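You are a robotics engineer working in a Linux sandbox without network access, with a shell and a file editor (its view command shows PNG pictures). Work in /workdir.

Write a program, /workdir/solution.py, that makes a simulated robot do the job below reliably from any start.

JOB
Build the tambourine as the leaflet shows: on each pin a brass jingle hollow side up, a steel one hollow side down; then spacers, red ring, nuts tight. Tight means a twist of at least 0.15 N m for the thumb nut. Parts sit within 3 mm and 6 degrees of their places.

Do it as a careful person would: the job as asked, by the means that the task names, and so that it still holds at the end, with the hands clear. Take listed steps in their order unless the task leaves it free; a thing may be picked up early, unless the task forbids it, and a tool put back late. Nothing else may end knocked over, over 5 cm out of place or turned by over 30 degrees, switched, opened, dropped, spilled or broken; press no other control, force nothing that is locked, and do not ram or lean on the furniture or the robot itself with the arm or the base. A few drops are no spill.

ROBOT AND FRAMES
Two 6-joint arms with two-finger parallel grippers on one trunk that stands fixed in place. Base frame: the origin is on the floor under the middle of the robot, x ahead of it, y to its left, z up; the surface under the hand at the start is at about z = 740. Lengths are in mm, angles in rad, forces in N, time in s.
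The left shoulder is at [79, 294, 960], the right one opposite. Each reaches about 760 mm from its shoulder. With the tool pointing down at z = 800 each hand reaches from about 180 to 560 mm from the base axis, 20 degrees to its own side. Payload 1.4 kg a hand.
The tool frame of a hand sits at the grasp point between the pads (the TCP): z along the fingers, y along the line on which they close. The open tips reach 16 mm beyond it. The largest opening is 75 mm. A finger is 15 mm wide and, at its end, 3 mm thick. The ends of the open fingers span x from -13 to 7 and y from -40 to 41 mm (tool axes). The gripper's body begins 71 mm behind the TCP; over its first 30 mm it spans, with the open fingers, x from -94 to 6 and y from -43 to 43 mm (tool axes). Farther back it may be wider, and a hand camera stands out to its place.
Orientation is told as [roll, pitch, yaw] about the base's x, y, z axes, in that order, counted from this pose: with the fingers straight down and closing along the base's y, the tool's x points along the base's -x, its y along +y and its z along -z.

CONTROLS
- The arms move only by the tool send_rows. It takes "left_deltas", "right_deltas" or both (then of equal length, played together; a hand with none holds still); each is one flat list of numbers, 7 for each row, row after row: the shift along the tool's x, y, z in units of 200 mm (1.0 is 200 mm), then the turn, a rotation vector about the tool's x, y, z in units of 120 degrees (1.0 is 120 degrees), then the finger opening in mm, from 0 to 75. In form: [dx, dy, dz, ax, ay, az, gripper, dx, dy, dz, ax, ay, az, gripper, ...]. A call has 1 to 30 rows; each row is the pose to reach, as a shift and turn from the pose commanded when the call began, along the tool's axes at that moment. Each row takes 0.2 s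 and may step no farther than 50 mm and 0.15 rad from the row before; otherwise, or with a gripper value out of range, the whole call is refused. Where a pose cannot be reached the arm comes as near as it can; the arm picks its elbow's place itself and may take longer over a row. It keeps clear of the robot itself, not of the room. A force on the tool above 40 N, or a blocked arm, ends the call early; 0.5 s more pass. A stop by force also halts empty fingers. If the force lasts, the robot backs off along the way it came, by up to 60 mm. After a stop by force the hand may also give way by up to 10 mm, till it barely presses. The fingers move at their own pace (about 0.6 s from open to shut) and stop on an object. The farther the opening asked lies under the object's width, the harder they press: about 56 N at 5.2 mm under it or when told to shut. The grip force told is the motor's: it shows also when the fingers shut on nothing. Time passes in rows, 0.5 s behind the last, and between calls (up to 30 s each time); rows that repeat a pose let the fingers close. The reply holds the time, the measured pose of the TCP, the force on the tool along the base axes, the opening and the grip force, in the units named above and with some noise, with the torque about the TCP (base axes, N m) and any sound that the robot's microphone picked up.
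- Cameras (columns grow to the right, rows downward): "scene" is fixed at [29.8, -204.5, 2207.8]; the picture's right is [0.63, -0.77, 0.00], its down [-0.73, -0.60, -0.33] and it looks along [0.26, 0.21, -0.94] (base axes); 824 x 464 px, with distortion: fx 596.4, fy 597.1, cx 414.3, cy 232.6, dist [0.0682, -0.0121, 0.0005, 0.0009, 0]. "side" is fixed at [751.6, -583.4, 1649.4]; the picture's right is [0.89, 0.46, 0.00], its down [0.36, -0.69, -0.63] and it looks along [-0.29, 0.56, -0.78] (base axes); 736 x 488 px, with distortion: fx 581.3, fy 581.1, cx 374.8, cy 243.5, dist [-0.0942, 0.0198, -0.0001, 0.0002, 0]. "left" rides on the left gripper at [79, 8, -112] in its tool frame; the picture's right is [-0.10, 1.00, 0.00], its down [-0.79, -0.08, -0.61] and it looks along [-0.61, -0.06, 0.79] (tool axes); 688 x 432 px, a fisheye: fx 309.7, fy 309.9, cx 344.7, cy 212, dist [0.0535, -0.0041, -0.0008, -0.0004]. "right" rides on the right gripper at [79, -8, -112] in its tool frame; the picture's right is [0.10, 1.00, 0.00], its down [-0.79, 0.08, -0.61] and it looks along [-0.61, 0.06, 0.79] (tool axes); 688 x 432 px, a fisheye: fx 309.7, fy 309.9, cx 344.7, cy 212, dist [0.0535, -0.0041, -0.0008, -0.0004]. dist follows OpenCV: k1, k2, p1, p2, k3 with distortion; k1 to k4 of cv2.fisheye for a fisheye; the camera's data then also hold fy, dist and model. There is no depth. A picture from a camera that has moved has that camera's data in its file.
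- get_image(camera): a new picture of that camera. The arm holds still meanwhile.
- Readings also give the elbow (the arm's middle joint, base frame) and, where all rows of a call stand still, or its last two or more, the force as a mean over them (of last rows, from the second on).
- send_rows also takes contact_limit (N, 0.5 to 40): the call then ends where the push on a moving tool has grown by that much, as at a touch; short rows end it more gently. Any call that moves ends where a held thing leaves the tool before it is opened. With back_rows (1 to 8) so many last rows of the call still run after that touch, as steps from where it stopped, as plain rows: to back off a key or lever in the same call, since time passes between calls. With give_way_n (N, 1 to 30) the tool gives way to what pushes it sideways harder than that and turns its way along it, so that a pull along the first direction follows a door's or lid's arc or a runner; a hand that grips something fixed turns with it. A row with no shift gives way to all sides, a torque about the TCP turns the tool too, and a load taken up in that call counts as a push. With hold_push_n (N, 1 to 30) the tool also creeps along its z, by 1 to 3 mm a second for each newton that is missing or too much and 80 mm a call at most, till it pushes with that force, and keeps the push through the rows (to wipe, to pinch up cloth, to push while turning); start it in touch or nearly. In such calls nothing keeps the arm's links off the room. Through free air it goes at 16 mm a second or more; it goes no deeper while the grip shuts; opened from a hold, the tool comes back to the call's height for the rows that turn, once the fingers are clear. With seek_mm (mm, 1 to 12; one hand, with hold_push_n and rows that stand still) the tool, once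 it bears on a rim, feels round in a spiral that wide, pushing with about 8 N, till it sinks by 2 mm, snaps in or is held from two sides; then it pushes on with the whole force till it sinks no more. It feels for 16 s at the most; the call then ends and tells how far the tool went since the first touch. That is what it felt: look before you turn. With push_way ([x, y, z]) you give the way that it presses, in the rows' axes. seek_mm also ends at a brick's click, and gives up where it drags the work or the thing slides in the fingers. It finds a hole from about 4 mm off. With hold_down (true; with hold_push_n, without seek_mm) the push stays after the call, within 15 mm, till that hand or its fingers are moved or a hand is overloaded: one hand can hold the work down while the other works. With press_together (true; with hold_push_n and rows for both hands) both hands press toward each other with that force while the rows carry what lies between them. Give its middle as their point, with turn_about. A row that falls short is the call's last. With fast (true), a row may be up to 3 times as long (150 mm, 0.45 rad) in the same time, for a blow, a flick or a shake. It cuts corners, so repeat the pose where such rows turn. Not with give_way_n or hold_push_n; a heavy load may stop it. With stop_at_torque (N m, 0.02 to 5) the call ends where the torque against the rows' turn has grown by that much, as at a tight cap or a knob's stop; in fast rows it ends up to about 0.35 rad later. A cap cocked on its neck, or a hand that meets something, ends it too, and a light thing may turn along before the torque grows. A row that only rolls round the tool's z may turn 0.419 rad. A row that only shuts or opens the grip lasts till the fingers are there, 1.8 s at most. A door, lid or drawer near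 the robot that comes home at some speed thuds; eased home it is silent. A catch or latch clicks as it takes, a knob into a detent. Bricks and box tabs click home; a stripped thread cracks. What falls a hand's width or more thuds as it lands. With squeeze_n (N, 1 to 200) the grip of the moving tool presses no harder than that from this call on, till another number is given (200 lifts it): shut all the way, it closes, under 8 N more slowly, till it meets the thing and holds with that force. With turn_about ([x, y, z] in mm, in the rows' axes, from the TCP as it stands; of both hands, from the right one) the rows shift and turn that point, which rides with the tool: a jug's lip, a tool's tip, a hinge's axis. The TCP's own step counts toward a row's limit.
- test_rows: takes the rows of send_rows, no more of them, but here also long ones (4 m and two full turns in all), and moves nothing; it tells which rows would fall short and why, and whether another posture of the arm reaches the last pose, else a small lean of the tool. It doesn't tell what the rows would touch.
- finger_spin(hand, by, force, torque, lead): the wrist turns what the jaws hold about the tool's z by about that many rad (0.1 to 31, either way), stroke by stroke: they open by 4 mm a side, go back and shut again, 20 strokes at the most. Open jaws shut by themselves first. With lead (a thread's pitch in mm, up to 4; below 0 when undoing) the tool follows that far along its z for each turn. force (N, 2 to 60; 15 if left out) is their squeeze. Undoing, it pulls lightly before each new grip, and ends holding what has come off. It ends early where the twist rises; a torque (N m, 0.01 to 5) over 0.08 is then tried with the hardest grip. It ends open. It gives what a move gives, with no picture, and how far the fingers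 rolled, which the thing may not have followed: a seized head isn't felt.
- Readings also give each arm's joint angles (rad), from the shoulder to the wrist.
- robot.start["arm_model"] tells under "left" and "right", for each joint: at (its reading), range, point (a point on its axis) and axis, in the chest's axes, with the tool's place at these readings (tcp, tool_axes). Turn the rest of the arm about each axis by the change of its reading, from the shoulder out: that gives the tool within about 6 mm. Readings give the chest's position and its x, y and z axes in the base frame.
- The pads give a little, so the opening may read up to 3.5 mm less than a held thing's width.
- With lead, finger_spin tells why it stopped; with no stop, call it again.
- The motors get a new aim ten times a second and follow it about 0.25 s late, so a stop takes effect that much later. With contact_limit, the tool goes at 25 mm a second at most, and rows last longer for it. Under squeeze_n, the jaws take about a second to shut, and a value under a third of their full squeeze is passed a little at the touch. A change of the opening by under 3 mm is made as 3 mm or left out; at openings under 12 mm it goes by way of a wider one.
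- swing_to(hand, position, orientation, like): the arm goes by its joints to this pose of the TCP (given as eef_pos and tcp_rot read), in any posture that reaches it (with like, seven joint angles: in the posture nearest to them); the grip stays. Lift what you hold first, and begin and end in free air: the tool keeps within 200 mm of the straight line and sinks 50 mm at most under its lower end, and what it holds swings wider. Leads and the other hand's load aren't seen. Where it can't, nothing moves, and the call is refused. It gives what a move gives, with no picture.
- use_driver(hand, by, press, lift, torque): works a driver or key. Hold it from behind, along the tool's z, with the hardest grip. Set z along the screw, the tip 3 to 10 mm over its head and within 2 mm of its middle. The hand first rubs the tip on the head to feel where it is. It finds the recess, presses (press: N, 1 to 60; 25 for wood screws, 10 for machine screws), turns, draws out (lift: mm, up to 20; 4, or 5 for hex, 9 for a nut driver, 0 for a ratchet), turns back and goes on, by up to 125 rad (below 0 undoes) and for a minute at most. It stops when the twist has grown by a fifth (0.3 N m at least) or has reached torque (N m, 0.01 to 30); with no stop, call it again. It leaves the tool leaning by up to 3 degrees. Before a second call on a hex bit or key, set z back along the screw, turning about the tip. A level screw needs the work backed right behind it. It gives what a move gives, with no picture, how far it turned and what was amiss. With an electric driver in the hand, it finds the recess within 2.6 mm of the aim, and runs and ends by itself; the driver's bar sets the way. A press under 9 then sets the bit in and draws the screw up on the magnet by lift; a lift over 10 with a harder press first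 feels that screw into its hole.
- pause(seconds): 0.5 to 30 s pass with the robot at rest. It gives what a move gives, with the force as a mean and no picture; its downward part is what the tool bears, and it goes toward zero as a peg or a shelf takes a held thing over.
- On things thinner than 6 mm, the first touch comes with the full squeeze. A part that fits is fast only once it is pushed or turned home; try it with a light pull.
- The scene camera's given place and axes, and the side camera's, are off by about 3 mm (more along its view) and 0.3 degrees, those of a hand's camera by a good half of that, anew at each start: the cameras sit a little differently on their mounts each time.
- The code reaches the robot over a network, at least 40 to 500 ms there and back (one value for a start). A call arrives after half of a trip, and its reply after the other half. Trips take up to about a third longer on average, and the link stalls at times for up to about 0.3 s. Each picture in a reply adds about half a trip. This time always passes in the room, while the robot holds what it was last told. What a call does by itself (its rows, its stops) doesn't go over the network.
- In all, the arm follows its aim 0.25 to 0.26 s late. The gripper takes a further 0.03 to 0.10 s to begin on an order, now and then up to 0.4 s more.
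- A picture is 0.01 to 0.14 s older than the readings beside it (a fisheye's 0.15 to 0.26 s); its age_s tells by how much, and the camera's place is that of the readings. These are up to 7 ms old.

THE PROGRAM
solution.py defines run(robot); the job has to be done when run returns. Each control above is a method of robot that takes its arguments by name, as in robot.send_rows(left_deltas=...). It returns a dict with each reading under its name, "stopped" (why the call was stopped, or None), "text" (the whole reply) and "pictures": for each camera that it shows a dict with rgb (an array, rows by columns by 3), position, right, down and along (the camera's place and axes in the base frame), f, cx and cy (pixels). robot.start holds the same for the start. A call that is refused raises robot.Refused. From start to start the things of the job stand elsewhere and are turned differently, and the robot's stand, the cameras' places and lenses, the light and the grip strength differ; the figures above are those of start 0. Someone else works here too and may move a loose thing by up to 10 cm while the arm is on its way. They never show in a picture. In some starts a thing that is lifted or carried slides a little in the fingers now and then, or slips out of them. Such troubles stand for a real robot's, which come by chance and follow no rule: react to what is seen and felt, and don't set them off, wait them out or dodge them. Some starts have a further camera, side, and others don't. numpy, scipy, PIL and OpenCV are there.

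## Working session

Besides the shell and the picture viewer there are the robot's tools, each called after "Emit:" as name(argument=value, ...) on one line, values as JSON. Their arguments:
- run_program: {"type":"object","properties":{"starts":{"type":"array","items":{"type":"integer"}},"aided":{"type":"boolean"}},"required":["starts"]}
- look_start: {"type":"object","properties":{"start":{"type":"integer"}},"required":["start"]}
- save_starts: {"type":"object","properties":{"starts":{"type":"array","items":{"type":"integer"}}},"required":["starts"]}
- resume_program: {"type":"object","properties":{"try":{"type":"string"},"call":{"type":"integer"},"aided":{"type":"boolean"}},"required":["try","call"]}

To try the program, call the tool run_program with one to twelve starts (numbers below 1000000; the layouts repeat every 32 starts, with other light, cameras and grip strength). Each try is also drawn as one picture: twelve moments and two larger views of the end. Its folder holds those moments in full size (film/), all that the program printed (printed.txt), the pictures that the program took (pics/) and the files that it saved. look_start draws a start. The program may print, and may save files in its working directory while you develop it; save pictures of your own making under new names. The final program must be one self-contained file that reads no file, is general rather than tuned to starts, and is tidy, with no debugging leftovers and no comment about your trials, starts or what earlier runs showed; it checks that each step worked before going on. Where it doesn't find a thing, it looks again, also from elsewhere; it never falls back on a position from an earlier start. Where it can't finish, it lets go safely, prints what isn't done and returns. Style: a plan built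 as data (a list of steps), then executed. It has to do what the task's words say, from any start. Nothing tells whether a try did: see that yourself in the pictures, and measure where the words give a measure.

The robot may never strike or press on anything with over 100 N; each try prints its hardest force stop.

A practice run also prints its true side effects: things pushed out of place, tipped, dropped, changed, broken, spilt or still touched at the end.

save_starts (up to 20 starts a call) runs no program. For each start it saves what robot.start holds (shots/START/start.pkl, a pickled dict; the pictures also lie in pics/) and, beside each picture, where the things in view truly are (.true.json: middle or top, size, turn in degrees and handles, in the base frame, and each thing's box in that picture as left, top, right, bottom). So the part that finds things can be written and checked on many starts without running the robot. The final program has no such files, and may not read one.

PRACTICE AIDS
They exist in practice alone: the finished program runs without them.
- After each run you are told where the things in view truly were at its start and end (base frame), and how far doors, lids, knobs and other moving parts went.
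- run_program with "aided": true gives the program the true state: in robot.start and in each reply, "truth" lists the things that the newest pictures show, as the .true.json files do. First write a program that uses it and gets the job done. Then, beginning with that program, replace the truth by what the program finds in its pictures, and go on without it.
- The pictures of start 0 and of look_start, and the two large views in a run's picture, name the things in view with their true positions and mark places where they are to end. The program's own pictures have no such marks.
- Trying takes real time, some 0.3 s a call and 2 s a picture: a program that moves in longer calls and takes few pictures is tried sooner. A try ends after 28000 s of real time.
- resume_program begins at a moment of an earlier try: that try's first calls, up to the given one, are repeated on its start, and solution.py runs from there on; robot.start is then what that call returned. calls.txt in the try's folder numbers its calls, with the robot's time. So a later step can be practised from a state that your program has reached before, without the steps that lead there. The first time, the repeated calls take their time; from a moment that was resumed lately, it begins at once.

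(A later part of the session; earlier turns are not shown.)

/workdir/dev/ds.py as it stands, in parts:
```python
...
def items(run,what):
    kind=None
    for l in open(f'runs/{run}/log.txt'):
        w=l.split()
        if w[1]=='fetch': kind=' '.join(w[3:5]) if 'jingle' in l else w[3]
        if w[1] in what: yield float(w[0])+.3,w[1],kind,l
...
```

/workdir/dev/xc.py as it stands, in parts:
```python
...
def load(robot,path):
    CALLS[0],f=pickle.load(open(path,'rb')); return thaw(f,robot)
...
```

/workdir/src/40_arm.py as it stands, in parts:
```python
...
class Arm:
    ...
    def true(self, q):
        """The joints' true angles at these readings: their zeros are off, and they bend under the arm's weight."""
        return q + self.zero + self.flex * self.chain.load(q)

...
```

```bash
cd /workdir && cat src/70_rings.py src/80_nuts.py src/90_plan.py
```

```text
# ------------------------------------------------------------------------------ handling the two rings

HOME = np.array([343.0, 38.0, TABLE])  # where both hands reach every post of the ring
BETWEEN_POSTS = (np.arange(9) + 0.5) * POST_STEP
HOLES = BOLT_CIRCLE * ray(np.array(STUDS) * POST_STEP)


def hand_for(held, pose):
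    """The tool's pose at which what it holds has this pose."""
    R = pose.R @ held.R.T
    return pose.t - R @ held.t, R


class Ringwork(Handwork):
    """Moving the rings, and putting the red one on."""

    def ring_grips(self, pose):
        """Ways of holding a ring by its wall (its pose in the left hand), the easiest first."""
        arm, around, options = self.left, self.obstacles(pose.t, pose.t), []
        for angle, side in itertools.product(BETWEEN_POSTS, (1, -1)):
            for lean in LEANS[::2]:
                R = attitude(pose.yaw + angle + side * np.pi / 2, lean)
                p = pose.place(BOLT_CIRCLE * ray(angle) + (2 + tip_drop(R)) * UP) - R @ PAD
                q = arm.at_ease(p, R, 0.12)
                if q is not None:
                    options.append((arm.crowding(q, 46, around) + 8 * lean + 0.5 * abs(q[5]), within((p, R), pose)))
                    break
        return [grip for cost, grip in sorted(options, key=lambda option: option[0]) if cost < 20]

    def lift_ring(self, kind, pose, grip):
        """Take a ring by its wall and lift it."""
        arm = self.left
        outline, test, marks = self.ring_model() if kind == "pin ring" else (RED_OUTLINE, red_edge, hole_marks)
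        p, R = hand_for(grip, pose)
        self.make_room_for(arm)
        arm.follow(arm.route(arm.upward(arm.reach(p, R), 45)[-1]), grip=75)
        seen = fit(arm.look(), outline, test, pose, [0.005, 0.005, 0.03, 6, 6, 4], (12, 6, 3, 2, 2), extra=marks)
        say("  lift", kind, round(seen.share, 2), seen.count, seen.t - pose.t, "lean", round(lean_of(R), 2))  # DEV
        if seen.share < 0.55 or seen.count < 30:
            raise Trouble(f"the {kind} is not where it was")
        pose = Pose(seen.t, level(seen).R)
        p, R = hand_for(grip, pose)
        for _ in range(3):
            arm.approach(p + UP, R, grip=48)
            if np.abs(arm.pose()[0] - p - UP).max() < 2:
                break
        arm.dip(PAD, pose.t[2] + tip_drop(R) - 2, relax=True)
        say("  tips", arm.point(PAD)[2] - tip_drop(R) - pose.t[2], arm.force)  # DEV
        held = within(arm.pose(), pose)
        arm.set_grip(0, squeeze_n=200)
        say("  closed", arm.opening)  # DEV
        if abs(arm.opening - RING_OUT + RING_IN + 1) > 3:
            self.let_go(arm, 30)
            raise Trouble(f"the fingers missed the {kind}")
        arm.held = kind, held
        self.forget(kind, pose.t)
        arm.rise(18, 6)

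    def clear_place(self, pose, dislike):
        """The least disliked place to which a ring can be moved; small parts that lie there are put aside."""
        small = [(kind, place) for kind in ("spacer", "nut") for place in self.loose[kind]]
        points, room = self.room([(pose.t, 125)] + [(place, 30) for _, place in small])
        cost = dislike(points) + 10 * np.clip(122 - room, 0, None)
        for _, place in small:
            cost += 25 * (norm(points[..., :2] - place[:2], axis=2) < 135)
        home = at_height(points[np.unravel_index(cost.argmin(), cost.shape)], TABLE)
        say("home", home, cost.min())  # DEV
        for kind, place in small:
            if gap(place, home) < 135:
                self.fetch(self.left, kind, place)
                self.put_down(self.left, self.free_place(place, [home, pose.t, self.ring.t]))
        return home

    def carry_ring(self, kind, pose, home):
        """Move a ring to a bare place, one stud or wide hole pointing ahead if it can be; gives its new pose."""
        arm = self.left
        for grip in self.ring_grips(pose):
            options = []
            for twist in np.arange(-3, 3.1, 0.15):
                goal = Pose(home, turn(twist * UP) @ pose.R)
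                q = arm.at_ease(*hand_for(grip, goal), 0.2)
                if q is not None:
                    askew = abs(wrap(goal.yaw - 0.2, 3 * POST_STEP))
                    options.append((arm.crowding(q, 40, self.obstacles(home, pose.t)) + abs(twist) + 6 * askew,
                                    twist, goal))
            if options and min(options)[0] < 9:
                break
        else:
            raise Trouble(f"the {kind} is out of reach")
        self.lift_ring(kind, pose, grip)
        grip = arm.held[1]
        p, R = hand_for(grip, min(options)[2])
        arm.approach(p + 6 * UP, R, learn=False)
        arm.dip(np.zeros(3), p[2] - 3)
        pose = level(carried(arm.pose(), grip))
        self.let_go(arm, 22)
        return pose

    def learn_ring(self):
        self.overview()
        self.ring = self.study(self.left, 4, 6.0)
        self.loose["pin ring"] = []

    def bring_ring_home(self):
        """Move the pin ring to where both hands reach its posts."""
        self.note(self.look_down(self.left, HOME + [0, 90, 0]), HOME, 300.0, ["spacer", "nut"])
        home = self.clear_place(self.ring, lambda points: norm((points - HOME)[..., :2] * [1.0, 0.8], axis=2)
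                                + 10 * np.clip(HOME[0] - 5 - points[..., 0], 0, None))
        self.ring_lost = True
        self.ring = turned_like(self.carry_ring("pin ring", self.ring, home), 0.2, 3 * POST_STEP)
        self.ring_lost = False

    def learn_arm(self, side):
        arm = self.left if side == "left" else self.right
        self.ring = self.study(arm, 7, 4.0 if side == "left" else 1.5)

    def capping_turn(self, grip):
        """With the red ring held so: (cost, number of posts by which to turn it onto the studs), or None."""
        arm, options = self.left, []
        rim = self.ring.t + BOLT_CIRCLE * ray(np.arange(18) * np.pi / 9) + RED_SEAT * UP
        for posts in STUDS:
            p, R = hand_for(grip, Pose(self.ring.t + STUD_TOP * UP, self.ring.R @ turn(posts * POST_STEP * UP)))
            q = arm.at_ease(p, R, 0.2)
            if q is not None:
                options.append((arm.crowding(q, 40, []) - arm.would_see(rim, p, R).sum(), posts))
        return min(options) if options and min(options)[0] < 0 else None

    def take_red_ring(self):
        """Pick up the red ring with the hand upright; if it lies too far off for that, bring it nearer first."""
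        arm = self.left
        for _ in range(2):
            pose = self.locate(arm, "red ring", self.find(arm, "red ring"))
            grips = [(self.capping_turn(grip), grip) for grip in self.ring_grips(pose) if lean_of(grip.R) < 0.3]
            grips = [(how[0] + 10 * lean_of(grip.R), grip) for how, grip in grips if how]
            if grips:
                return self.lift_ring("red ring", pose, min(grips, key=lambda option: option[0])[1])
            self.overview()
            home = self.clear_place(pose, lambda points: (
                0.3 * norm(points - pose.t, axis=2) + 3 * np.clip(330 - points[..., 0], 0, None)
                + 3 * np.clip(norm((points - arm.shoulder)[..., :2], axis=2) - 430, 0, None)
                + 10 * np.clip(235 - norm(points - self.ring.t, axis=2), 0, None)))
            self.loose["red ring"] = [self.carry_ring("red ring", pose, home).t]
        raise Trouble("the red ring cannot be taken upright")

    def see_red_ring(self):
        """A picture from the left hand, and the pose in it of the red ring that the hand holds."""
        arm = self.left
        view = arm.look()
        red = fit(view, RED_OUTLINE, red_edge, carried(view.tool, arm.held[1]), [0.05, 0.05, 0.05, 4, 4, 4],
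                  (16, 9, 5, 3, 2, 2), extra=hole_marks)
        say("    red", round(red.share, 2), red.count, len(hole_marks(view, red)), within(view.tool, red).t - arm.held[1].t, turn_of(within(view.tool, red).R @ arm.held[1].R.T) * 57.3, "tilt", red.R[:2, 2] * 57.3)  # DEV
        if red.share < 0.6 or red.count < 50:
            raise Trouble("the red ring does not show in the hand")
        arm.held = "red ring", within(view.tool, red)
        return view, red

    def ring_below(self):
        """The tambourine's pose from a picture past the held red ring, its studs in the order of the wide holes."""
        view, red = self.see_red_ring()
        for angle in np.arange(24) * np.pi / 12:
            view.cover(view.free, red.place(np.array([
                r * ray(angle + more) + z * UP for r in (RING_IN, RING_OUT + 1) for more in (0, np.pi / 12)
                for z in (0, RED_HEIGHT)])), 2)
        ring = self.see_ring(view, covered=True) or self.lose_ring()
        a, b = truth_of(view, "top ring", red.t), truth_of(view, "pin ring", red.t)  # DEV
        record(arm='left', kind="red ring", call=CALLS[0], p=view.p, R=view.R, tool=view.tool, opening=22, seen=red, ring=ring, fitted=[list(f) for f in self.fitted], a=a, b=b, capped=False)  # DEV
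        if a and b:  # DEV
            say("    TRUTH red", red.place(5 * UP) - ring.place(23 * UP) - (np.array(a["centre"]) - b["centre"]), round(np.degrees(wrap(red.yaw - ring.yaw - np.radians(a["yaw"] - b["yaw"]), 3 * POST_STEP)), 1), a["tilt"])  # DEV
        return turned_like(Pose(ring.t, ring.R), red.yaw, 3 * POST_STEP)

    def cap(self):
        """Put the red ring on, its wide holes over the studs."""
        arm = self.left
        if not arm.held:
            self.take_red_ring()
        how = self.capping_turn(arm.held[1])
        if how is None:
            raise Trouble("the red ring cannot be held over the studs")
        below = Pose(self.ring.t, self.ring.R @ turn(how[1] * POST_STEP * UP))
        self.make_room_for(arm)
        for attempt in range(14):
            touch = arm.reach(*hand_for(arm.held[1], Pose(below.place(STUD_TOP * UP), below.R)))
            lift = (16 if attempt else 30) / arm.rates(touch, arm.held[1].t)[2, 1]
            arm.approach(*arm.pose(touch + SHOULDER * lift), drop=15)
            below = self.ring_below()
            holes, tips = arm.held[1].place(HOLES), below.place(HOLES + STUD_TOP * UP)
            q = arm.swing_onto(holes, tips)
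            misses = arm.point(holes, q) - tips
            say("   hover", (q - arm.q)[FINE] * 1000, misses.ravel())  # DEV
            if norm(misses[:, :2], axis=1).max() > 0.55 + 0.04 * attempt or np.abs(misses[:, 2]).max() > 2:
                continue
            arm.line_up(holes, tips)
            say("   lined", (arm.point(holes, arm.swing_onto(holes, tips, [1])) - tips).ravel())  # DEV
            for push in (10, 14):
                arm.dip(arm.held[1].t, tips[:, 2].mean() - push)
                depths = (tips - self.see_red_ring()[1].place(HOLES))[:, 2]
                say("   dipped", push, depths, (arm.point(arm.held[1].place(HOLES)) - below.place(HOLES))[:, :2].ravel(), arm.force)  # DEV
                if not 1.0 < depths.min() < 4:
                    break
            if depths.min() >= 4:
                break
            arm.dip(arm.held[1].t, tips[:, 2].mean() + 14, relax=True)
        else:
            raise Trouble("the red ring does not go onto the studs")
        arm.move(*hand_for(arm.held[1], Pose(below.place((RED_SEAT - 2) * UP), below.R)), 3)
        say("   lowered", (self.see_red_ring()[1].place(HOLES) - below.place(HOLES)).ravel(), arm.force)  # DEV
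        self.let_go(arm, 20)
        self.capped = True
        self.check_cap()

    def check_cap(self):
        """See that the red ring lies level on the spacers."""
        self.left.rise(30, settle=4)
        view = self.left.look()
        outline, test, marks = self.ring_model()
        pose = fit(view, outline, test, self.ring, [0.05, 0.05, 0.03, 5, 5, 6], (12, 7, 4, 3, 2, 2), extra=marks)
        say("   capped", round(pose.share, 2), pose.count, len(marks(view, pose)), pose.t - self.ring.t, turn_of(pose.R @ self.ring.R.T) * 57.3)  # DEV
        if pose.share < 0.55 or max(pose.post(index, 0)[2] for index in STUDS) > TABLE + 4.5:
            raise Trouble("the red ring does not lie on the spacers")
        self.ring = level(pose)


# ----------------------------------------------------------------------------------------- the nuts

NUT = PARTS["nut"]
NUT_STARTED = STUD_TOP - NUT.mouth - 3.3  # height of a nut that rests on the start of its thread
NUT_IN_HAND = np.array([0.0, 0.0, 13.0])
TIGHT = 0.33  # twist (N m) to be read at the wrist; this allows for what the joints' friction adds


def heading_of(arm):
    return bearing(-arm.pose()[1][:, 0])


def clockwise(start, end):
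    """The clockwise turn from one heading to another."""
    return (start - end + 1) % (2 * np.pi) - 1


class Nutwork(Ringwork):
    """Screwing the nuts down, stroke by stroke."""

    def __init__(self, robot):
        super().__init__(robot)
        self.tight = set()

    def see_nut(self, index, height):
        """Where a picture from the left hand shows the nut on a stud, and its height; it was about this high."""
        view = self.left.look()
        ring = self.see_ring(view) or self.lose_ring()
        for start, loose in itertools.product((height, NUT.seat, NUT.seat + 3, NUT_STARTED + 3), (False, True)):
            seen = see_part(view, "nut", Pose(ring.post(index, start)), *(
                ([0.1, 0.1, 0.01, 1, 1, 2], WIDE) if loose else ([0.01, 0.01, 0.01, 0.2, 0.2, 2], (4, 3, 2, 2))))
            say("   nut", round(seen.share, 2), seen.count, seen.t - ring.post(index, 0), within(view.tool, seen).t, ring.t, "yaw %.1f" % np.degrees(ring.yaw))  # DEV
            if seen.share > 0.6:
                return seen.t, seen.t[2] - ring.t[2]
        if not coverage(view, "dark", Pose(ring.post(index, STUD_TOP + 6)), 4, 9) > 0.6:
            self.fitted[index].remove("nut")
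        raise Trouble(f"no nut shows on stud {index}")

    def stroke_range(self, centre):
        """The first and the last heading of the longest stroke that the left hand can make about a nut."""
        arm, runs = self.left, [[]]
        facing = bearing(centre - arm.shoulder)
        for heading in facing + np.arange(1.8, -1.81, -0.1):
            R = attitude(heading, 0)
            q = arm.at_ease(centre - R @ NUT_IN_HAND, R, 0.07, 6)
            if q is not None and arm.crowding(q, 44, []) < 3:
                runs[-1].append(heading)
            else:
                runs.append([])
        run = max(runs, key=len)
        if len(run) < 6:
            raise Trouble("a nut is out of reach")
        return run[0], run[-1]

    def grip_nut(self, index, centre, height, heading):
        """Shut the left hand on the nut on a stud. Gives the nut's place and its height as they are seen."""
        arm, R = self.left, attitude(heading, 0)
        for slack in (1.0, 1.1, 1.2, 1.3, 1.4, 1.5):
            arm.approach(centre - R @ NUT_IN_HAND, R, drop=12, grip=44)
            centre, height = self.see_nut(index, height)
            if (np.abs(within(arm.pose(), Pose(centre)).t - NUT_IN_HAND) < slack * np.array([2.5, 3, 3.5])).all():
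                arm.set_grip(0, squeeze_n=200)
                if abs(arm.opening - 2 * NUT.radius + 1) > 3:
                    break
                return centre, height
        raise Trouble(f"the fingers miss the nut on stud {index}")

    def turn_nut(self, local, last, press, drag=0.0):
        """Turn the held nut, bearing on it, till the hand has the last heading; tells if it met resistance."""
        arm = self.left
        path = arm.circle(arm.point(local), clockwise(heading_of(arm), last), drag - UP)
        arm.follow([arm.q] * 2, settle=0, press=press)
        stopped = not path or arm.follow(path, settle=0, press=press, stop_at_torque=0.14)["stopped"]
        say("   stroke", len(path), press, drag, arm.force, arm.torque * 100, bool(stopped))  # DEV
        return stopped

    def tighten(self, local, last):
        """Turn the held nut on in small steps, pressing so that the tambourine stays; tells if it got tight."""
        arm, twists = self.left, [0.0]
        for q in arm.circle(arm.point(local), max(clockwise(heading_of(arm), last), 0), np.zeros(3), 0.1):
            arm.follow([q], settle=0, press=14)
            arm.play([arm.aim] * 3)
            twists.append(arm.torque[2])
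            say("   twist %.2f %.0f" % (twists[-1], 1000 * (arm.q - q)[5]), arm.force, arm.point(local) - arm.point(local, q))  # DEV
            if np.mean(twists[-2:]) > TIGHT:
                return True
            if sum(twist > 0.2 for twist in twists) > 5:
                return np.median(twists[-4:]) > 0.8 * TIGHT
        return False

    def release_nut(self, local, heading):
        """Let go of a nut on its stud and lift the hand, turning it back to this heading."""
        arm = self.left
        arm.shift(np.zeros(6), hold=1)
        arm.set_grip(44, 3)
        arm.follow(arm.circle(arm.point(local), -clockwise(heading, heading_of(arm)), 14 * UP, 0.28), settle=0,
                   fast=True)

    def take_upright(self):
        """Pick up a nut with the hand upright; one that lies too far off for that is brought nearer first."""
        arm = self.left
        place = self.find(arm, "nut")
        for _ in range(3):
            self.fetch(arm, "nut", place)
            if lean_of(arm.held[1].R) < 0.04:
                return
            place = self.free_place(arm.pose()[0], [self.ring.t])
            self.put_down(arm, place)
        raise Trouble("no nut can be taken upright")

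    def start_nut(self, index):
        """Set a nut on a stud and give it its first turn."""
        arm = self.left
        if not arm.held:
            self.take_upright()
        first, last = self.stroke_range(self.ring.post(index, NUT_STARTED))
        self.thread(arm, index)
        local, arm.held = arm.held[1].t * [1, 0, 1], None
        self.fitted[index].append("nut")
        self.turn_nut(local, last, 6)
        self.release_nut(local, first)

    def fasten(self, index):
        """Screw a nut onto a stud till it is tight. The strokes also keep the stud where the hand turns freely."""
        arm = self.left
        if "nut" not in self.fitted[index]:
            self.start_nut(index)
        self.make_room_for(arm)
        height = NUT_STARTED
        centre = self.ring.post(index, height)
        keep = centre - max(0.0, gap(centre, arm.shoulder) - 430) * ray(bearing(centre - arm.shoulder))
        for _ in range(40):
            first, last = self.stroke_range(centre)
            centre, height = self.grip_nut(index, centre, height, first)
            local = within(arm.pose(), Pose(centre)).t * [1, 0, 1]
            drag = at_height(keep - centre, 0) * min(0.7, 8 / (gap(keep, centre) + 1e-6))
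            if height < NUT.seat + 1:
                tight = (index in self.tight or self.turn_nut(local, last, 10)) and self.tighten(local, last)
                if tight:
                    self.tight.add(index)
                    return self.release_nut(local, heading_of(arm))
            elif height < NUT_STARTED - 1.5:
                self.turn_nut(local, last, 1.5, drag)
            else:
                self.turn_nut(local, last, 6)
            self.release_nut(local, first)
        raise Trouble(f"the nut on stud {index} does not get tight")


# ----------------------------------------------------------------------------------------- the plan

class Job(Nutwork):
    """All the steps of the job, and the way back to a known state after one has gone wrong."""

    def stand_back(self):
        """Free the hands from what they do not carry, and lift them."""
        for arm in (self.left, self.right):
            if arm.held and arm.opening < 4:
                arm.held = None
            if arm.pose()[0][2] < CROSSING - 25:
                if not arm.held and arm.grip < 1:
                    self.let_go(arm, 20)
                else:
                    arm.rise(30, 8)

    def recover(self):
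        """Take stock after a step has gone wrong."""
        self.stand_back()
        self.overview()
        if self.ring and self.ring_lost:
            seen = self.loose["red ring" if self.capped else "pin ring"]
            place = min(seen, key=lambda place: gap(place, self.ring.t), default=self.ring.t)
            arm = self.right if self.left.held and gap(place, self.right.shoulder) < 560 else self.left
            self.ring = self.locate(arm, "pin ring", place)
            self.ring_lost = False

    def finish(self):
        self.overview()


Step = namedtuple("Step", "what action arguments")
ATTEMPTS = 5
PLAN = [
    Step("find the pin ring", Job.learn_ring, ()),
    Step("move the pin ring within reach of both hands", Job.bring_ring_home, ()),
    *(Step(f"calibrate the {side} arm on the pin ring", Job.learn_arm, (side,)) for side in ("left", "right")),
    *(Step(f"put a {kind} on pin {index}", Job.slip_on, (kind, index))
      for kind in ("brass jingle", "steel jingle") for index in PINS),
    *(Step(f"put a spacer on stud {index}", Job.slip_on, ("spacer", index)) for index in STUDS),
    Step("put the red ring on", Job.cap, ()),
    *(Step(f"screw a nut tight on stud {index}", Job.fasten, (index,)) for index in STUDS),
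    *(Step(f"try the nut on stud {index} again", Job.fasten, (index,)) for index in STUDS),
    Step("draw the hands back", Job.finish, ()),
]


def perform(job, step):
    """Carry out a step, taking stock and trying again where it goes wrong; tells whether it worked."""
    for attempt in range(ATTEMPTS):
        say("STEP", step.what, attempt, "call", CALLS[0])  # DEV
        try:
            if attempt:
                job.recover()
            step.action(job, *step.arguments)
            return True
        except (Trouble, job.robot.Refused) as trouble:
            print(f"{step.what}: {trouble}")
            say("TROUBLE", trouble)  # DEV
    return False


def run(robot):
    job = Job(robot)
    for number, step in enumerate(PLAN):
        if not perform(job, step):
            job.stand_back()
            print("not done:", "; ".join(step.what for step in PLAN[number:]))
            return
    print("the tambourine is built")
```

```bash
cd /workdir && cat dev/xc.py dev/xr.py dev/dr.py dev/y1.py dev/y2.py dev/ds.py dev/lib.py dev/ed.py dev/sum.sh; ls; ls runs 2>/dev/null | tail -30
```

```text
import pickle,traceback,copy,os
LOG=open('log.txt','w'); CLOCK=[0]; CALLS=[0]; RECORDS=[]
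def say(*a): print(f'{CLOCK[0]:.0f}',*a,file=LOG,flush=True)
np.set_printoptions(precision=1,suppress=True,linewidth=200)
def plain(x): return dict(t=x.t,R=x.R) if isinstance(x,Pose) else x
def record(**k):
    RECORDS.append({a:plain(b) for a,b in k.items()}); pickle.dump(RECORDS,open('records.pkl','wb'))
def truth_of(v,name,near):
    c=[t for t in (v.truth or []) if t['name']==name]
    return min(c,key=lambda t:gap(t['centre'],near)) if c else None
class Counting:
    def __init__(s,r): s.r=r; s.start=r.start; s.Refused=r.Refused
    def __getattr__(s,n):
        f=getattr(s.r,n)
        def g(*a,**k):
            CALLS[0]+=1
            return f(*a,**k)
        return g
def freeze(x):
    if isinstance(x,Counting): return ('ROBOT',)
    if isinstance(x,(Pose,View,Chain,Arm,Bench)):
        d=dict(x.__dict__)
        if isinstance(x,View):
            d.pop('colours',None); 
            if d['image'].ndim==3:
                d['image']=cv2.imencode('.jpg',d['image'].astype(np.uint8))[1].tobytes(); d['free']=cv2.imencode('.png',d['free'].astype(np.uint8))[1].tobytes(); d['matness']=cv2.imencode('.jpg',np.clip(d['matness']*30+170,0,255).astype(np.uint8))[1].tobytes()
        return ('OBJ',type(x).__name__,freeze(d))
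    if isinstance(x,dict): return {k:freeze(v) for k,v in x.items()}
    if isinstance(x,list): return [freeze(v) for v in x]
    if isinstance(x,Sighting): return ('SIG',[freeze(v) for v in x])
    if isinstance(x,tuple): return ('TUP',[freeze(v) for v in x])
    return x
def thaw(x,robot):
    if isinstance(x,tuple):
        if x[0]=='ROBOT': return robot
        if x[0]=='SIG': return Sighting(*(thaw(v,robot) for v in x[1]))
        if x[0]=='TUP': return tuple(thaw(v,robot) for v in x[1])
        o=object.__new__(globals()[x[1]]); o.__dict__.update(thaw(x[2],robot))
        if x[1]=='View':
            if isinstance(o.image,bytes):
                o.image,o.free,o.matness=(cv2.imdecode(np.frombuffer(b,np.uint8),-1) for b in(o.image,o.free,o.matness)); o.matness=(o.matness-170.)/30
            for k in('image','free','matness'): setattr(o,k,getattr(o,k).astype(np.float32))
        return o
    if isinstance(x,dict): return {k:thaw(v,robot) for k,v in x.items()}
    if isinstance(x,list): return [thaw(v,robot) for v in x]
    return x
def save(J,name):
    pickle.dump((CALLS[0],freeze(J)),open(f'state_{name}.pkl','wb')); say('SAVED',name,'call',CALLS[0])
def load(robot,path):
    CALLS[0],f=pickle.load(open(path,'rb')); return thaw(f,robot)
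def attempt(f,*a,n=3):
    for k in range(n):
        say('STEP',f.__name__,a,k,'call',CALLS[0])
        try: return f(*a) or True
        except Trouble as e: say('TROUBLE',e)
def upgrade(J):
    for k,v in dict(ring_lost=False,tight=set(),mirages={k:[] for k in LOOKS},unsure=set()).items(): J.__dict__.setdefault(k,v)
    for a in(J.left,J.right): a.__dict__.setdefault('wall',NEAREST_WALL)
    return J
def run(robot):
    robot=Counting(robot); first=0
    s=open('/workdir/dev/from.txt').read().split()
    if s:
        J=load(robot,f'/workdir/runs/{s[0]}/state_{s[1]}.pkl'); first=int(s[2]) if len(s)>2 else int(s[1]); upgrade(J)
    else: J=Job(robot)
    last=int(s[3]) if len(s)>3 else 99
    for n,step in enumerate(PLAN):
        if n<first or n>last: continue
        if n==4: save(J,'home')
        if n>0: save(J,n)
        if not perform(J,step):
            J.stand_back(); say('GAVE UP',n); return
    say('DONE')
exec(open('/workdir/dev/st.py').read())
def dview(run,d):
    v=View(loadpic(picpath(run,d['call']))); v.p,v.R,v.tool=d['p'],d['R'],d['tool']; p,R=v.tool
    for b in gripper_bodies(d['opening']): v.cover(v.free,b@R.T+p,5)
    return v
def drops(kinds,pat='032'):
    for f in sorted(glob.glob(f'runs/{pat}_start*/drops.pkl')):
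        for n,d in enumerate(pickle.load(open(f,'rb'))):
            if d['kind'] in kinds and d['views']: yield f.split('/')[1],n,d
def crop(v,P,half=40,sc=2,text='',draw=None):
    im=np.ascontiguousarray(cv2.resize(gam(v.image[...,::-1]),None,fx=sc,fy=sc,interpolation=cv2.INTER_CUBIC))
    if draw: draw(im,sc)
    c=np.clip(v.pixels(P),half,(688-half,432-half)).astype(int); im=im[(c[1]-half)*sc:(c[1]+half)*sc,(c[0]-half)*sc:(c[0]+half)*sc].copy()
    cv2.putText(im,text,(2,11),0,.4,(0,255,255)); return im
def mont(ims,n):
    while len(ims)%n: ims.append(0*ims[0])
    cv2.imwrite('/tmp/a.png',np.vstack([np.hstack(ims[k:k+n]) for k in range(0,len(ims),n)]))
class Dropping(Counting):
    at=None
    def send_rows(s,**k):
        CALLS[0]+=1
        if s.at is not None:
            key=[n for n in k if n.endswith('_deltas')][0]; D=np.reshape(k[key],(-1,7)); n=max(1,int(s.at*(len(D)-8))); D=D[:n+3].copy(); D[n:,6]=s.op; k[key]=D.ravel().tolist(); s.at=None
            r=s.r.send_rows(**k); r=dict(r); r['stopped']='the held thing left the tool'; return r
        return s.r.send_rows(**k)
def peeks(J,arm,place):
    facing=bearing(place-arm.shoulder); out=[]
    for turned in (0.8,-0.8,0):
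        for lean,t in itertools.product(LEANS,(turned,turned*.6,turned*.3)):
            R=attitude(facing+t,lean); p=at_height(place,TABLE+62)-R@PAD; q=arm.at_ease(p,R,.1,8)
            if q is not None and arm.crowding(q,75,[])<5: out.append((p,R)); break
    return out
def run(robot):
    rng=np.random.default_rng(int(abs(robot.start['left_eef_pos'][0]*10+robot.start['right_eef_pos'][1]*77)))
    robot=Dropping(robot); J=Job(robot)
    for step in PLAN[:4]:
        if not perform(J,step): return
    save(J,'home'); D=[]
    for kind in ['brass jingle','steel jingle']*3+['spacer','nut']*2:
        try:
            index=int(rng.choice(PINS if 'jingle' in kind else STUDS))
            if kind=='nut': arm=J.left; J.fetch(arm,kind,J.find(arm,kind))
            else: arm=J.take_for(kind,index)
            robot.at=rng.uniform(); robot.op=2*PARTS[kind].radius+12
            try: J.hover(arm,index)
            except Trouble as e: say('T',e)
            at=arm.pose()[0]; robot.at=None; J.stand_back()
            known={k:list(v) for k,v in J.loose.items()}
            J.overview()
            new=[p for p in J.loose[kind] if all(gap(p,o)>18 for o in known[kind]+[d['place'] for d in D if d['kind']==kind])]
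            place=min(new,key=lambda p:gap(p,at)) if new else at_height(at,TABLE)
            r=robot.get_image(camera='scene'); T=[t for t in r['truth'] if t['name']==kind and not('jingle' in kind and t['tilt']==0 and abs(t['centre'][2]-761)<2)]
            T=[t for t in T if all(d['t'] is None or gap(t['centre'],d['t']['centre'])>8 for d in D)]
            t=min(T,key=lambda t:gap(t['centre'],at)) if T and 'jingle' in kind else None
            say('DROP',kind,at,place,bool(new),t and (t['centre'],t['tilt'],t['foot_top_z']))
            if t: place=at_height(t['centre'],TABLE)
            arm=min((J.left,J.right),key=lambda a:gap(a.shoulder,place)); vs=[]
            for p,R in peeks(J,arm,place):
                arm.approach(p,R,grip=75); v=arm.look(); vs.append(dict(call=CALLS[0],p=v.p,R=v.R,tool=v.tool,opening=75,truth=v.truth))
            D.append(dict(kind=kind,at=at,place=place,t=t,views=vs,found=bool(new),ring=plain(J.ring),scene=r['truth'])); pickle.dump(D,open('drops.pkl','wb'))
            J.loose=known
        except (Trouble,robot.Refused) as e:
            say('TROUBLE',e); robot.at=None
            try: J.stand_back()
            except Trouble: pass
    save(J,'end')
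def run(robot):
    J=Job(robot); L,Rr=J.left,J.right; out=[]
    C=np.array([400,0,960.])
    def facing_pose(arm,roll,back):
        s=np.sign(arm.shoulder[1]); R=attitude(-s*np.pi/2,np.pi/2)@turn(roll*UP); return C-R@PAD-back*R[:,2],R
    for rl,rr in ((-.79,.79),(.79,-.79)):
        try:
            L.travel(*facing_pose(L,rl,0),grip=45); Rr.travel(*facing_pose(Rr,rr,90),grip=69)
            for back in (50,25,12,0,-6):
                r=Rr.move(*facing_pose(Rr,rr,back),8); say(rl,rr,back,Rr.pose()[0]-facing_pose(Rr,rr,back)[0],L.pose()[0]-facing_pose(L,rl,0)[0],Rr.force,Rr.adrift)
                if back in(25,0): Rr.look()
            Rr.set_grip(45); say(Rr.opening,Rr.adrift)
            Rr.move(*facing_pose(Rr,rr,90),15)
        except Trouble as e: say('T',e)
    L.set_grip(75)
    L.travel(*facing_pose(L,0,0))
    # the right camera looks at the left fingers from the side
    for p,R in ((C+[0,-50,0],attitude(np.pi/2,np.pi/2)),):
        pass
    best=[]
    for h,l,r in itertools.product(np.arange(-1,2.1,.3),np.arange(0,1.6,.2),np.arange(-1.5,1.6,.3)):
        R=attitude(h,l)@turn(r*UP); eye=C+[-125,0,25]; p=eye-R@Rr.mount[0]; a=(R@Rr.mount[1])[:,2]
        if Rr.joints_for(p,R,margin=.1) is not None and norm(p+17*R[:,2]-C)>75 and p[1]<-40: best.append((a@(C-eye)/norm(C-eye),h,l,r,p,R))
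    b=max(best,key=lambda b:b[0]); say(b[:5]); Rr.travel(*b[4:],grip=75); v=Rr.look(); record(p=v.p,R=v.R,tool=v.tool,opening=75,call=0,L=L.pose())
exec(open('/workdir/dev/st.py').read())
import re,functools
@functools.lru_cache(None)
def state(run): return load(None,f'runs/{run}/state_home.pkl')
def true_view(run,t,op):
    C=[(int(l.split()[0]),float(l.split()[1])) for l in open(f'/workdir/runs/{run}/calls.txt') if 'get_image' in l]
    c=min(C,key=lambda c:abs(c[1]-t)); f=picpath(run,c[0]); J=state(run); a=J.left if 'left' in f else J.right
    v=View(loadpic(f)); R=v.R@a.told_mount[1].T; p=v.p-R@a.told_mount[0]
    q,_=a.chain.solve(p,R,a.facing(bearing(p-a.shoulder))); v.tool=p,R=a.pose(q); v.p,v.R=p+R@a.mount[0],R@a.mount[1]
    for b in gripper_bodies(op): v.cover(v.free,b@R.T+p,5)
    return v
def items(run,what):
    kind=None
    for l in open(f'runs/{run}/log.txt'):
        w=l.split()
        if w[1]=='fetch': kind=' '.join(w[3:5]) if 'jingle' in l else w[3]
        if w[1] in what: yield float(w[0])+.3,w[1],kind,l
def show(v,kind,s,sc=4,box=(65,45)):
    im=overlay(v,part_outline(kind),EDGES[kind],s,sc); 
    if kind in EYES: dot(im,v,s.place(EYES[kind][0]*UP),sc)
    c=np.clip(v.pixels(s.t),box,(688-box[0],432-box[1])).astype(int)
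    return im[(c[1]-box[1])*sc:(c[1]+box[1])*sc,(c[0]-box[0])*sc:(c[0]+box[0])*sc].copy()
def mont(ims,n=3):
    while len(ims)%n: ims.append(0*ims[0])
    cv2.imwrite('/tmp/a.png',np.vstack([np.hstack(ims[k:k+n]) for k in range(0,len(ims),n)]))
import glob,pickle,sys,json
_g=globals()
for f in sorted(glob.glob('/workdir/src/*.py')): exec(compile(open(f).read(),f,'exec'),_g)
np.set_printoptions(precision=2,suppress=True,linewidth=200)
def loadpic(path):
    d=json.load(open(path.replace('.png','.json'))); d['rgb']=cv2.imread(path)[...,::-1].copy(); return d
def nominal_mount(side):
    y=1 if side=='left' else -1
    al=np.array([-0.6095,-0.0592*y,0.7906]); ri=np.array([-0.0975*y,0.9952,0]); al/=norm(al); ri-=al*(ri@al); ri/=norm(ri)
    return np.array([79.3,8.*y,-112]),np.array([ri,np.cross(al,ri),al]).T
def gam(im): return (255*(np.clip(im,0,255)/255.)**0.7).astype(np.uint8)
def overlay(v,outline,test,f,sc=2,box=None,reach=2):
    pts,al,ou,w=outline((v.p-f.t)@f.R); px,n,found,seen=find_edges(v,f.place(pts),al@f.R.T,ou@f.R.T,reach,test); u=v.pixels(f.place(pts))
    im=cv2.resize(gam(v.image[...,::-1]),None,fx=sc,fy=sc,interpolation=cv2.INTER_CUBIC); im=np.ascontiguousarray(im)
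    for a,b,nn,g,s,ww in zip(u,px,n,found,seen,w):
        if not (g or s): continue
        q=tuple(np.round((a+.5)*sc-.5).astype(int).tolist()); m=(b-a)@nn
        cv2.circle(im,q,1,((0,255,255) if ww>.5 else (255,255,0)) if g else (0,0,255),-1)
        if g: cv2.line(im,q,tuple(np.round((a+.5)*sc-.5+nn*m*15).astype(int).tolist()),(255,0,255),1)
    return im
def rough_ring(v,near,reach):
    m,fr,P=plan_view(v,np.clip(1-np.abs(v.matness)/0.6,0,1)*2-.4,near,748,120+reach,2.)
    g=radii(120,2.); K=((g>76)&(g<98))*1.; K-=((g>55)&(g<120)&(K==0))*.3
    S=cv2.filter2D(m*fr,-1,K)[60:-60,60:-60]; return P[60:-60,60:-60][np.unravel_index(S.argmax(),S.shape)]
def dot(im,v,P,sc,col=(0,0,255),r=2):
    for u in np.atleast_2d(v.pixels(np.array(P))): cv2.circle(im,tuple(np.round((u+.5)*sc-.5).astype(int).tolist()),r,col,-1)
def handview(path,op):
    side='left' if 'left' in path else 'right'; v=View(loadpic(path)); mp,mR=nominal_mount(side); R=v.R@mR.T; p=v.p-R@mp; v.tool=p,R
    for b in gripper_bodies(op): v.cover(v.free,b@R.T+p,5)
    return v

def picpath(run,call):
    calls=[int(l.split()[0]) for l in open(f'/workdir/runs/{run}/calls.txt') if 'get_image' in l]
    pics=sorted((f for f in glob.glob(f'/workdir/runs/{run}/pics/*.png') if int(f.split('/')[-1].split('_')[0])>0),key=lambda f:int(f.split('/')[-1].split('_')[0]))
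    return pics[len(pics)-len(calls)+calls.index(call)]
def sub(f,*pairs):
    s=open(f).read()
    for a,b in pairs:
        assert a in s,(f,a); s=s.replace(a,b)
    open(f,'w').write(s)
def cut(f,a,b,new=''):
    s=open(f).read(); i=s.index(a); j=s.index(b,i) if b else len(s); open(f,'w').write(s[:i]+new+s[j:])
#!/bin/sh
grep -E "STEP|TROUBLE|TRUTH|dip|contact|fetch|home|SAVED|ADRIFT" runs/$1/log.txt | cut -c1-${2:-130}
__pycache__
build.sh
dev
pics
runs
shots
solution.py
src
start0
031_start101
031_start102
031_start103
031_start104
031_start4
031_start8
032_start0
032_start10
032_start13
032_start14
032_start19
032_start2
032_start3
032_start5
032_start7
032_start9
033_start0
033_start1
033_start10
033_start11
033_start15
033_start16
033_start17
033_start2
033_start3
033_start5
033_start7
033_start9
034_start4
035_start4
```

```bash
cd /workdir && cp -r src dev/src_ctx9 && python3 - <<'E'
import json,glob,re,numpy as np
f=sorted(glob.glob('shots/0/*scene*.true.json')+glob.glob('shots/0/pics/*scene*.true.json'))[0]
T=json.load(open(f)); T=T if isinstance(T,list) else T.get('things',T)
seen=set()
for t in T:
    if t['name'] not in seen: seen.add(t['name']); print({k:v for k,v in t.items() if k!='box'})
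M=[]
for f in sorted(glob.glob('runs/033_*/log.txt')):
    n=0
    for l in open(f):
        if ' approach ' in l:
            n+=1; v=re.findall(r'\[([^\]]*)\]',l); m=np.array(v[1].split(),float); M.append(m)
            if np.abs(m).max()>8: print(f.split('/')[1][4:],n,l.strip()[:120])
M=np.array(M); print(len(M),np.percentile(np.abs(M),[50,90,99],axis=0))
E
grep -h "fetch" runs/033_*/log.txt | awk '{for(i=1;i<=NF;i++) if($i=="lean") print $4, $(i+1)}' | sort | uniq -c | awk '{printf "%s:%s:%s ", $2,$3,$1}'
```

```text
{'name': 'pin ring', 'centre': [399.0, 110.0, 763.0], 'size': [198.0, 195.0, 47.0], 'yaw': -120.0, 'tilt': 0, 'foot_top_z': [740.0, 787.0]}
{'name': 'top ring', 'centre': [689.0, 389.0, 745.0], 'size': [196.0, 198.0, 10.0], 'yaw': -73.0, 'tilt': 0, 'foot_top_z': [740.0, 750.0]}
{'name': 'brass jingle', 'centre': [337.0, -103.0, 761.0], 'size': [46.0, 44.0, 6.0], 'yaw': -88.0, 'tilt': 0, 'foot_top_z': [758.0, 763.0]}
{'name': 'steel jingle', 'centre': [493.0, -99.0, 761.0], 'size': [46.0, 44.0, 6.0], 'yaw': -88.0, 'tilt': 0, 'foot_top_z': [758.0, 763.0]}
{'name': 'spacer', 'centre': [245.0, 353.0, 748.0], 'size': [16.0, 16.0, 16.0], 'yaw': -161.0, 'tilt': 0, 'foot_top_z': [740.0, 756.0]}
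start0 26 195   approach left [  1.6 -14.   -8.2  18.    9.7   0.1] [ 1.3 -0.6  9. ]
start0 75 834   approach left [ 109.4 -276.7 -115.7  384.7    8.     6.9] [ 14.7 -15.3  70. ]
start0 76 836   approach left [ 132.7 -378.5 -129.7  501.8    8.    40.2] [ 19.9 -16.6  90.2]
start0 77 838   approach left [ 117.1 -479.4 -115.7  581.2    6.    56.4] [ 16.7 -16.  106.6]
start0 78 839   approach left [ 120.4 -508.3 -124.5  625.     4.6   61.2] [ 17.9 -15.7 112.8]
start0 79 841   approach left [ 127.2 -557.5 -118.7  668.1    4.6   67. ] [ 18.4 -17.4 121.5]
start0 80 843   approach left [ 131.1 -589.6 -116.1  697.2    4.4   70.7] [ 19.1 -17.9 127.3]
start1 2 23   approach left [  1.5  38.6 -28.5  11.3  -0.4   1.5] [ -2.4   0.3 -12.4]
start11 60 751   approach left [ -1.8 -30.2 -11.5  17.    0.3  -1. ] [ 5.9 -2.3 11.9]
start11 62 760   approach left [ -8.8 -34.7 -15.6  47.9  -4.6  -5.9] [ 2.5  1.4 15.1]
start11 64 770   approach left [ -2.5 -40.4 -24.   69.8 -16.2  -4.6] [-0.  -1.9 19.2]
start11 65 774   approach left [ -5.2 -46.3 -24.   15.3   2.7   1.2] [14.3 -5.  18.9]
start11 67 810   approach left [ -0.5 -25.5 -18.5  58.6 -25.8  -0.5] [-3.4 -2.9 13.3]
start11 68 814   approach left [ -2.7 -40.2 -28.6   5.1 -25.1   4.8] [ 14.3 -11.2  17.6]
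start11 69 818   approach left [  0.8 -45.3 -18.5  47.8 -13.8   0.8] [ 3.2 -4.5 18.8]
start11 70 822   approach left [ -4.4 -46.1 -26.7  42.  -17.6  -0.9] [ 8.  -5.7 20.1]
start11 71 826   approach left [ -3.2 -47.1 -29.6  40.3  -8.3  -2.2] [10.2 -5.5 20.8]
start11 75 872   approach left [ -0.5 -24.9 -13.5  52.8  -7.1  -3.6] [-2.5  0.4 12.2]
start15 126 1841   approach left [ -2.5 -60.1 -31.3  82.5 -27.7  -5.9] [-1.7 -3.  34.6]
start15 127 1887   approach left [  0.4 -65.  -19.6 113.4 -54.8  -5.4] [-12.7   0.5  36.1]
start15 128 1891   approach left [  3.7 -86.9 -27.2 147.8 -49.   -7.5] [-13.8   1.1  48.2]
start15 129 1940   approach left [  0.1 -58.2 -15.3 120.1 -36.6 -10.6] [-13.1   5.9  32.6]
start15 130 1944   approach left [  0.7 -82.2 -23.6 173.4 -36.5  -9.7] [-16.6   9.4  47.2]
start17 130 1772   approach left [  7.9 -45.3 -21.5  48.3   0.    6.5] [ 1.8 -5.4 23. ]
start17 131 1776   approach left [  9.7 -56.2 -29.7  66.5  -1.5   8.2] [ 2.1 -6.9 29.2]
start17 132 1780   approach left [  8.2 -66.4 -31.1  75.6 -10.1   8.5] [ 2.1 -7.9 33.6]
start17 133 1783   approach left [  8.7 -71.4 -30.5  82.  -10.6   5.1] [ 1.5 -7.7 35.6]
start17 134 1787   approach left [ 14.7 -75.9 -29.9  83.7  -0.4   7.4] [ 1.4 -8.5 37.1]
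start17 135 1809   approach left [  5.1 -34.6 -18.5  45.7  -1.4   5. ] [ 0.4 -3.3 18.3]
start17 136 1814   approach left [  8.  -51.6 -20.8  55.7  -1.3   3.1] [ 1.4 -5.3 25.4]
start17 137 1835   approach left [  9.  -59.4 -32.7  57.7  52.4  11.9] [ 9.7 -1.5 31.1]
1166 [[ 0.6    0.5    0.8  ]
 [ 1.8    1.4    2.7  ]
 [11.075  6.835 33.95 ]]
brass:0.0:54 brass:0.06:3 brass:0.24:3 brass:0.3:8 brass:0.36:1 brass:0.42:1 brass:0.48:1 brass:0.72:1 brass:0.84:1 nut:0.0:32 nut:0.06:1 nut:0.42:1 spacer:0.0:29 spacer:0.3:3 spacer:0.36:3 spacer:0.48:2 spacer:0.54:1 spacer:0.96:1 steel:0.0:12 steel:0.06:2 steel:0.12:2 steel:0.18:1 steel:0.24:6 steel:0.3:18 steel:0.36:10 steel:0.42:9 steel:0.48:10 steel:0.54:4 
```

```bash
cd /workdir && grep -B1 "TROUBLE the tambourine is not" runs/033_*/log.txt | grep " ring " | cut -c6-120; grep -h "    ring" runs/033_*/log.txt | awk '{s=int($3*10)/10; c[s]++} END{for(k in c) printf "%s:%s ",k,c[k]}'; echo; grep -h "    ring" runs/033_*/log.txt | awk '$3<0.6' | cut -c1-90 | head -30
```

```text
033_start0/log.txt-775     ring 0.51 47 9 [-2.  -0.7 -0.1] [-0.2  0.1 -0.2]
033_start0/log.txt-802     ring 0.45 42 8 [1.3 1.4 0.1] [-0.1  0.1  0.2]
033_start1/log.txt-1812     ring 0.94 98 0 [-0.9  0.9 -0.1] [-0.1  0.  -1. ]
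033_start1/log.txt-1830     ring 0.89 90 0 [-1.1 -1.5 -0.1] [-0.1  0.  -0. ]
033_start1/log.txt-1848     ring 0.89 88 0 [-1.1 -1.5 -0.3] [-0.1  0.  -0. ]
033_start1/log.txt-1866     ring 0.9 92 0 [-1.6 -1.3 -0.2] [-0.  0.  0.]
033_start1/log.txt-1884     ring 0.91 92 0 [-0.8 -0.7 -0.3] [-0.1  0.  -0. ]
033_start2/log.txt-287     ring 0.41 71 3 [-0.7 -0.1 -3.7] [0.1 0.1 0.1]
033_start2/log.txt-319     ring 0.4 75 5 [-0.3  3.  -3.6] [ 0.1 -0.  -0.1]
033_start2/log.txt-350     ring 0.39 74 5 [-0.8  2.  -3.1] [ 0.1  0.  -0.1]
033_start2/log.txt-380     ring 0.38 71 4 [ 0.1  2.4 -3.7] [ 0.1 -0.   0.1]
0.4:4 0.5:5 0.6:13 0.7:84 0.8:221 0.9:332 1:8 0.3:2 
455     ring 0.58 42 7 [ 2.  -0.5 -1.9] [-0.   0.1  0.1]
467     ring 0.42 35 7 [ 0.6  0.3 -1.2] [-0.  0. -0.]
518     ring 0.59 39 7 [ 0.1  0.6 -0.4] [ 0.  -0.  -0.2]
775     ring 0.51 47 9 [-2.  -0.7 -0.1] [-0.2  0.1 -0.2]
802     ring 0.45 42 8 [1.3 1.4 0.1] [-0.1  0.1  0.2]
287     ring 0.41 71 3 [-0.7 -0.1 -3.7] [0.1 0.1 0.1]
319     ring 0.4 75 5 [-0.3  3.  -3.6] [ 0.1 -0.  -0.1]
350     ring 0.39 74 5 [-0.8  2.  -3.1] [ 0.1  0.  -0.1]
380     ring 0.38 71 4 [ 0.1  2.4 -3.7] [ 0.1 -0.   0.1]
453     ring 0.55 45 10 [-0.2 -0.2 -0.4] [-0.   0.  -0.2]
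942     ring 0.57 16 3 [1.  3.5 0.2] [ 0.  -0.  -0.2]
```

```bash
cd /workdir && cat dev/pp.py dev/st.py; grep -E "STEP|TROUBLE|studied|misfit|sight" runs/033_start2/log.txt | head -60 | cut -c1-150; python3 dev/pp.py 033_start2 287 281 319 250
```

```text
exec(open('/workdir/dev/lib.py').read())
# pp.py run time... : montage of the pictures taken nearest to these clock times
run=sys.argv[1]; C=[(int(l.split()[0]),float(l.split()[1])) for l in open(f'/workdir/runs/{run}/calls.txt') if 'get_image' in l]
ims=[]
for t in sys.argv[2:]:
    c=min(C,key=lambda c:abs(c[1]-float(t))); f=picpath(run,c[0]); print(c,f); ims.append(cv2.resize(gam(cv2.imread(f)),(688,432)))
if len(ims)%2: ims.append(0*ims[0])
cv2.imwrite('/tmp/a.png',np.vstack([np.hstack(ims[k:k+2]) for k in range(0,len(ims),2)]))
exec(open('/workdir/dev/lib.py').read())
import os; os.chdir('/tmp'); exec(open('/workdir/dev/xc.py').read()); os.chdir('/workdir')
def say(*a): print(*a)
np.set_printoptions(precision=1,suppress=True,linewidth=200)
0 STEP find the pin ring 0 call 0
15   sight pin ring 0.88 196 3.9 [495.1 108.3 744. ] [ 0.3 -1.2] -38.7
15    misfits [0.1] [-2.5  0.1  0. ]
21   sight pin ring 0.84 176 3.4 [494.7 110.2 738.5] [ 0.3 -0.2] -38.6
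21    misfits [1.6 1.4] [-3.  -0.5  0. ]
30   sight pin ring 0.93 151 2.7 [494.3 109.4 742.8] [-0.2 -0.7] -39.4
30    misfits [2.4 1.1 1.4] [-2.5 -0.6  0. ]
37   sight pin ring 0.82 189 3.0 [496.  108.9 738.6] [-0.4  0.2] -39.1
37    misfits [2.  1.2 2.4 1.9] [-3.1 -1.3  0. ]
37 studied left [493.9 108.7 740. ] -39.847244927489186 [ -1.1  -7.8   2.4  25.7  -7.8 -15.5] [10.1 -0.4 -0.8]
37 STEP move the pin ring within reach of both hands 0 call 15
58 TROUBLE the left hand stopped: stopped in row 13 (left hand): the held thing left the tool; the commanded pose is now the measured one
58 STEP move the pin ring within reach of both hands 1 call 24
76   sight pin ring 0.88 190 0.9 [402.7  68.1 742.7] [-0.   1.1] 4.6
81   sight pin ring 0.86 181 2.4 [403.4  66.5 740.7] [-0.1  0.2] 6.1
107 STEP calibrate the left arm on the pin ring 0 call 48
112   sight pin ring 0.82 172 1.3 [369.8  77.6 742.9] [0.4 0.7] 14.6
112    misfits [1.4 2.5 3.  1.8 4.9] [ 1.2 -0.2  0. ]
119   sight pin ring 0.78 163 2.7 [369.1  77.1 740.5] [-0.2  0. ] 14.5
119    misfits [1.4 2.8 3.  2.  4.7 0.9] [ 1.4 -0.1  0. ]
130   sight pin ring 0.85 166 2.1 [368.8  76.2 742.3] [0.1 0.4] 14.6
130    misfits [1.5 3.4 3.4 2.2 4.  1.2 5. ] [ 1.3 -0.4  0. ]
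136   sight pin ring 0.87 175 2.9 [369.4  77.1 740.8] [-0.3 -0. ] 15.1
136    misfits [1.6 2.9 3.2 2.7 4.2 1.3 4.9 2.7] [ 1.4 -0.3  0. ]
141   sight pin ring 0.77 165 3.2 [369.9  77.9 740.4] [-0.2  0.2] 14.9
141    misfits [1.7 3.  3.2 2.8 4.2 1.2 4.9 2.5 2.1] [ 1.5 -0.2  0. ]
147   sight pin ring 0.78 166 3.3 [368.5  78.2 740.7] [-0.  -0.1] 14.8
147    misfits [1.7 2.8 2.8 3.  4.3 1.2 5.  2.4 2.1 1.4] [ 1.5 -0.   0. ]
153   sight pin ring 0.85 167 3.0 [370.2  77.2 740.6] [-0.3  0.2] 14.9
153    misfits [2.  3.3 3.  3.1 4.  1.5 4.7 2.3 1.9 1.6 2.6] [ 1.6 -0.1  0. ]
153 studied left [369.3  77.5 740. ] 14.85556315641552 [ -0.2  -9.6   7.8  21.7  -5.8 -12.1] [ 8.6 -0.6 -1.1]
153 STEP calibrate the right arm on the pin ring 0 call 63
165   sight pin ring 0.85 190 2.7 [367.9  75.  737.5] [-0.9  1.9] 17.8
165    misfits [0.3] [0.1 0.4 0. ]
170   sight pin ring 0.9 175 2.2 [366.1  82.4 737.9] [1.5 0.3] 17.4
170    misfits [2.5 2.7] [0.2 0.1 0. ]
178   sight pin ring 0.79 167 2.0 [368.9  78.5 739.4] [ 0.4 -0.7] 14.9
178    misfits [4.9 2.1 2.1] [0.2 0.1 0. ]
185   sight pin ring 0.88 183 2.7 [368.9  77.9 739.9] [-0.2 -0.1] 15.0
185    misfits [4.8 2.2 2.2 0.9] [0.2 0.  0. ]
190   sight pin ring 0.85 184 3.0 [369.   78.8 740. ] [-0.5  0.4] 15.0
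190    misfits [4.  3.6 2.6 1.3 3.2] [0.1 0.1 0. ]
196   sight pin ring 0.83 178 2.7 [370.   77.3 740. ] [-0.4  0.3] 15.1
196    misfits [3.5 3.8 3.7 1.7 2.9 2.6] [0.1 0.1 0. ]
201   sight pin ring 0.78 156 1.6 [368.5  78.4 739.2] [ 0.4 -0. ] -22.9
201    misfits [3.9 3.5 3.2 1.6 3.2 3.1 7.3] [0.1 0.1 0. ]
201 studied right [369.4  77.6 740. ] 15.005072586098075 [  1.6  -5.8  -5.1 -22.4  32.7  50.3] [-7.5  0.2  0.4]
201 STEP put a brass jingle on pin 1 0 call 80
252 STEP put a brass jingle on pin 2 0 call 107
287 TROUBLE the tambourine is not where it was
287 STEP put a brass jingle on pin 2 1 call 123
305   sight pin ring 0.78 167 3.0 [369.7  76.6 739.8] [-0.1 -0. ] 15.0
319 TROUBLE the tambourine is not where it was
319 STEP put a brass jingle on pin 2 2 call 134
337   sight pin ring 0.82 170 2.9 [369.7  77.4 740.2] [-0.2  0.1] 14.9
350 TROUBLE the tambourine is not where it was
350 STEP put a brass jingle on pin 2 3 call 145
367   sight pin ring 0.79 170 2.8 [369.6  77.4 740.1] [-0.3  0.3] 14.8
380 TROUBLE the tambourine is not where it was
380 STEP put a brass jingle on pin 2 4 call 155
(123, 287.4) /workdir/runs/033_start2/pics/152_left.png
(119, 276.9) /workdir/runs/033_start2/pics/148_left.png
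(134, 318.8) /workdir/runs/033_start2/pics/165_left.png
(107, 252.3) /workdir/runs/033_start2/pics/134_left.png
```

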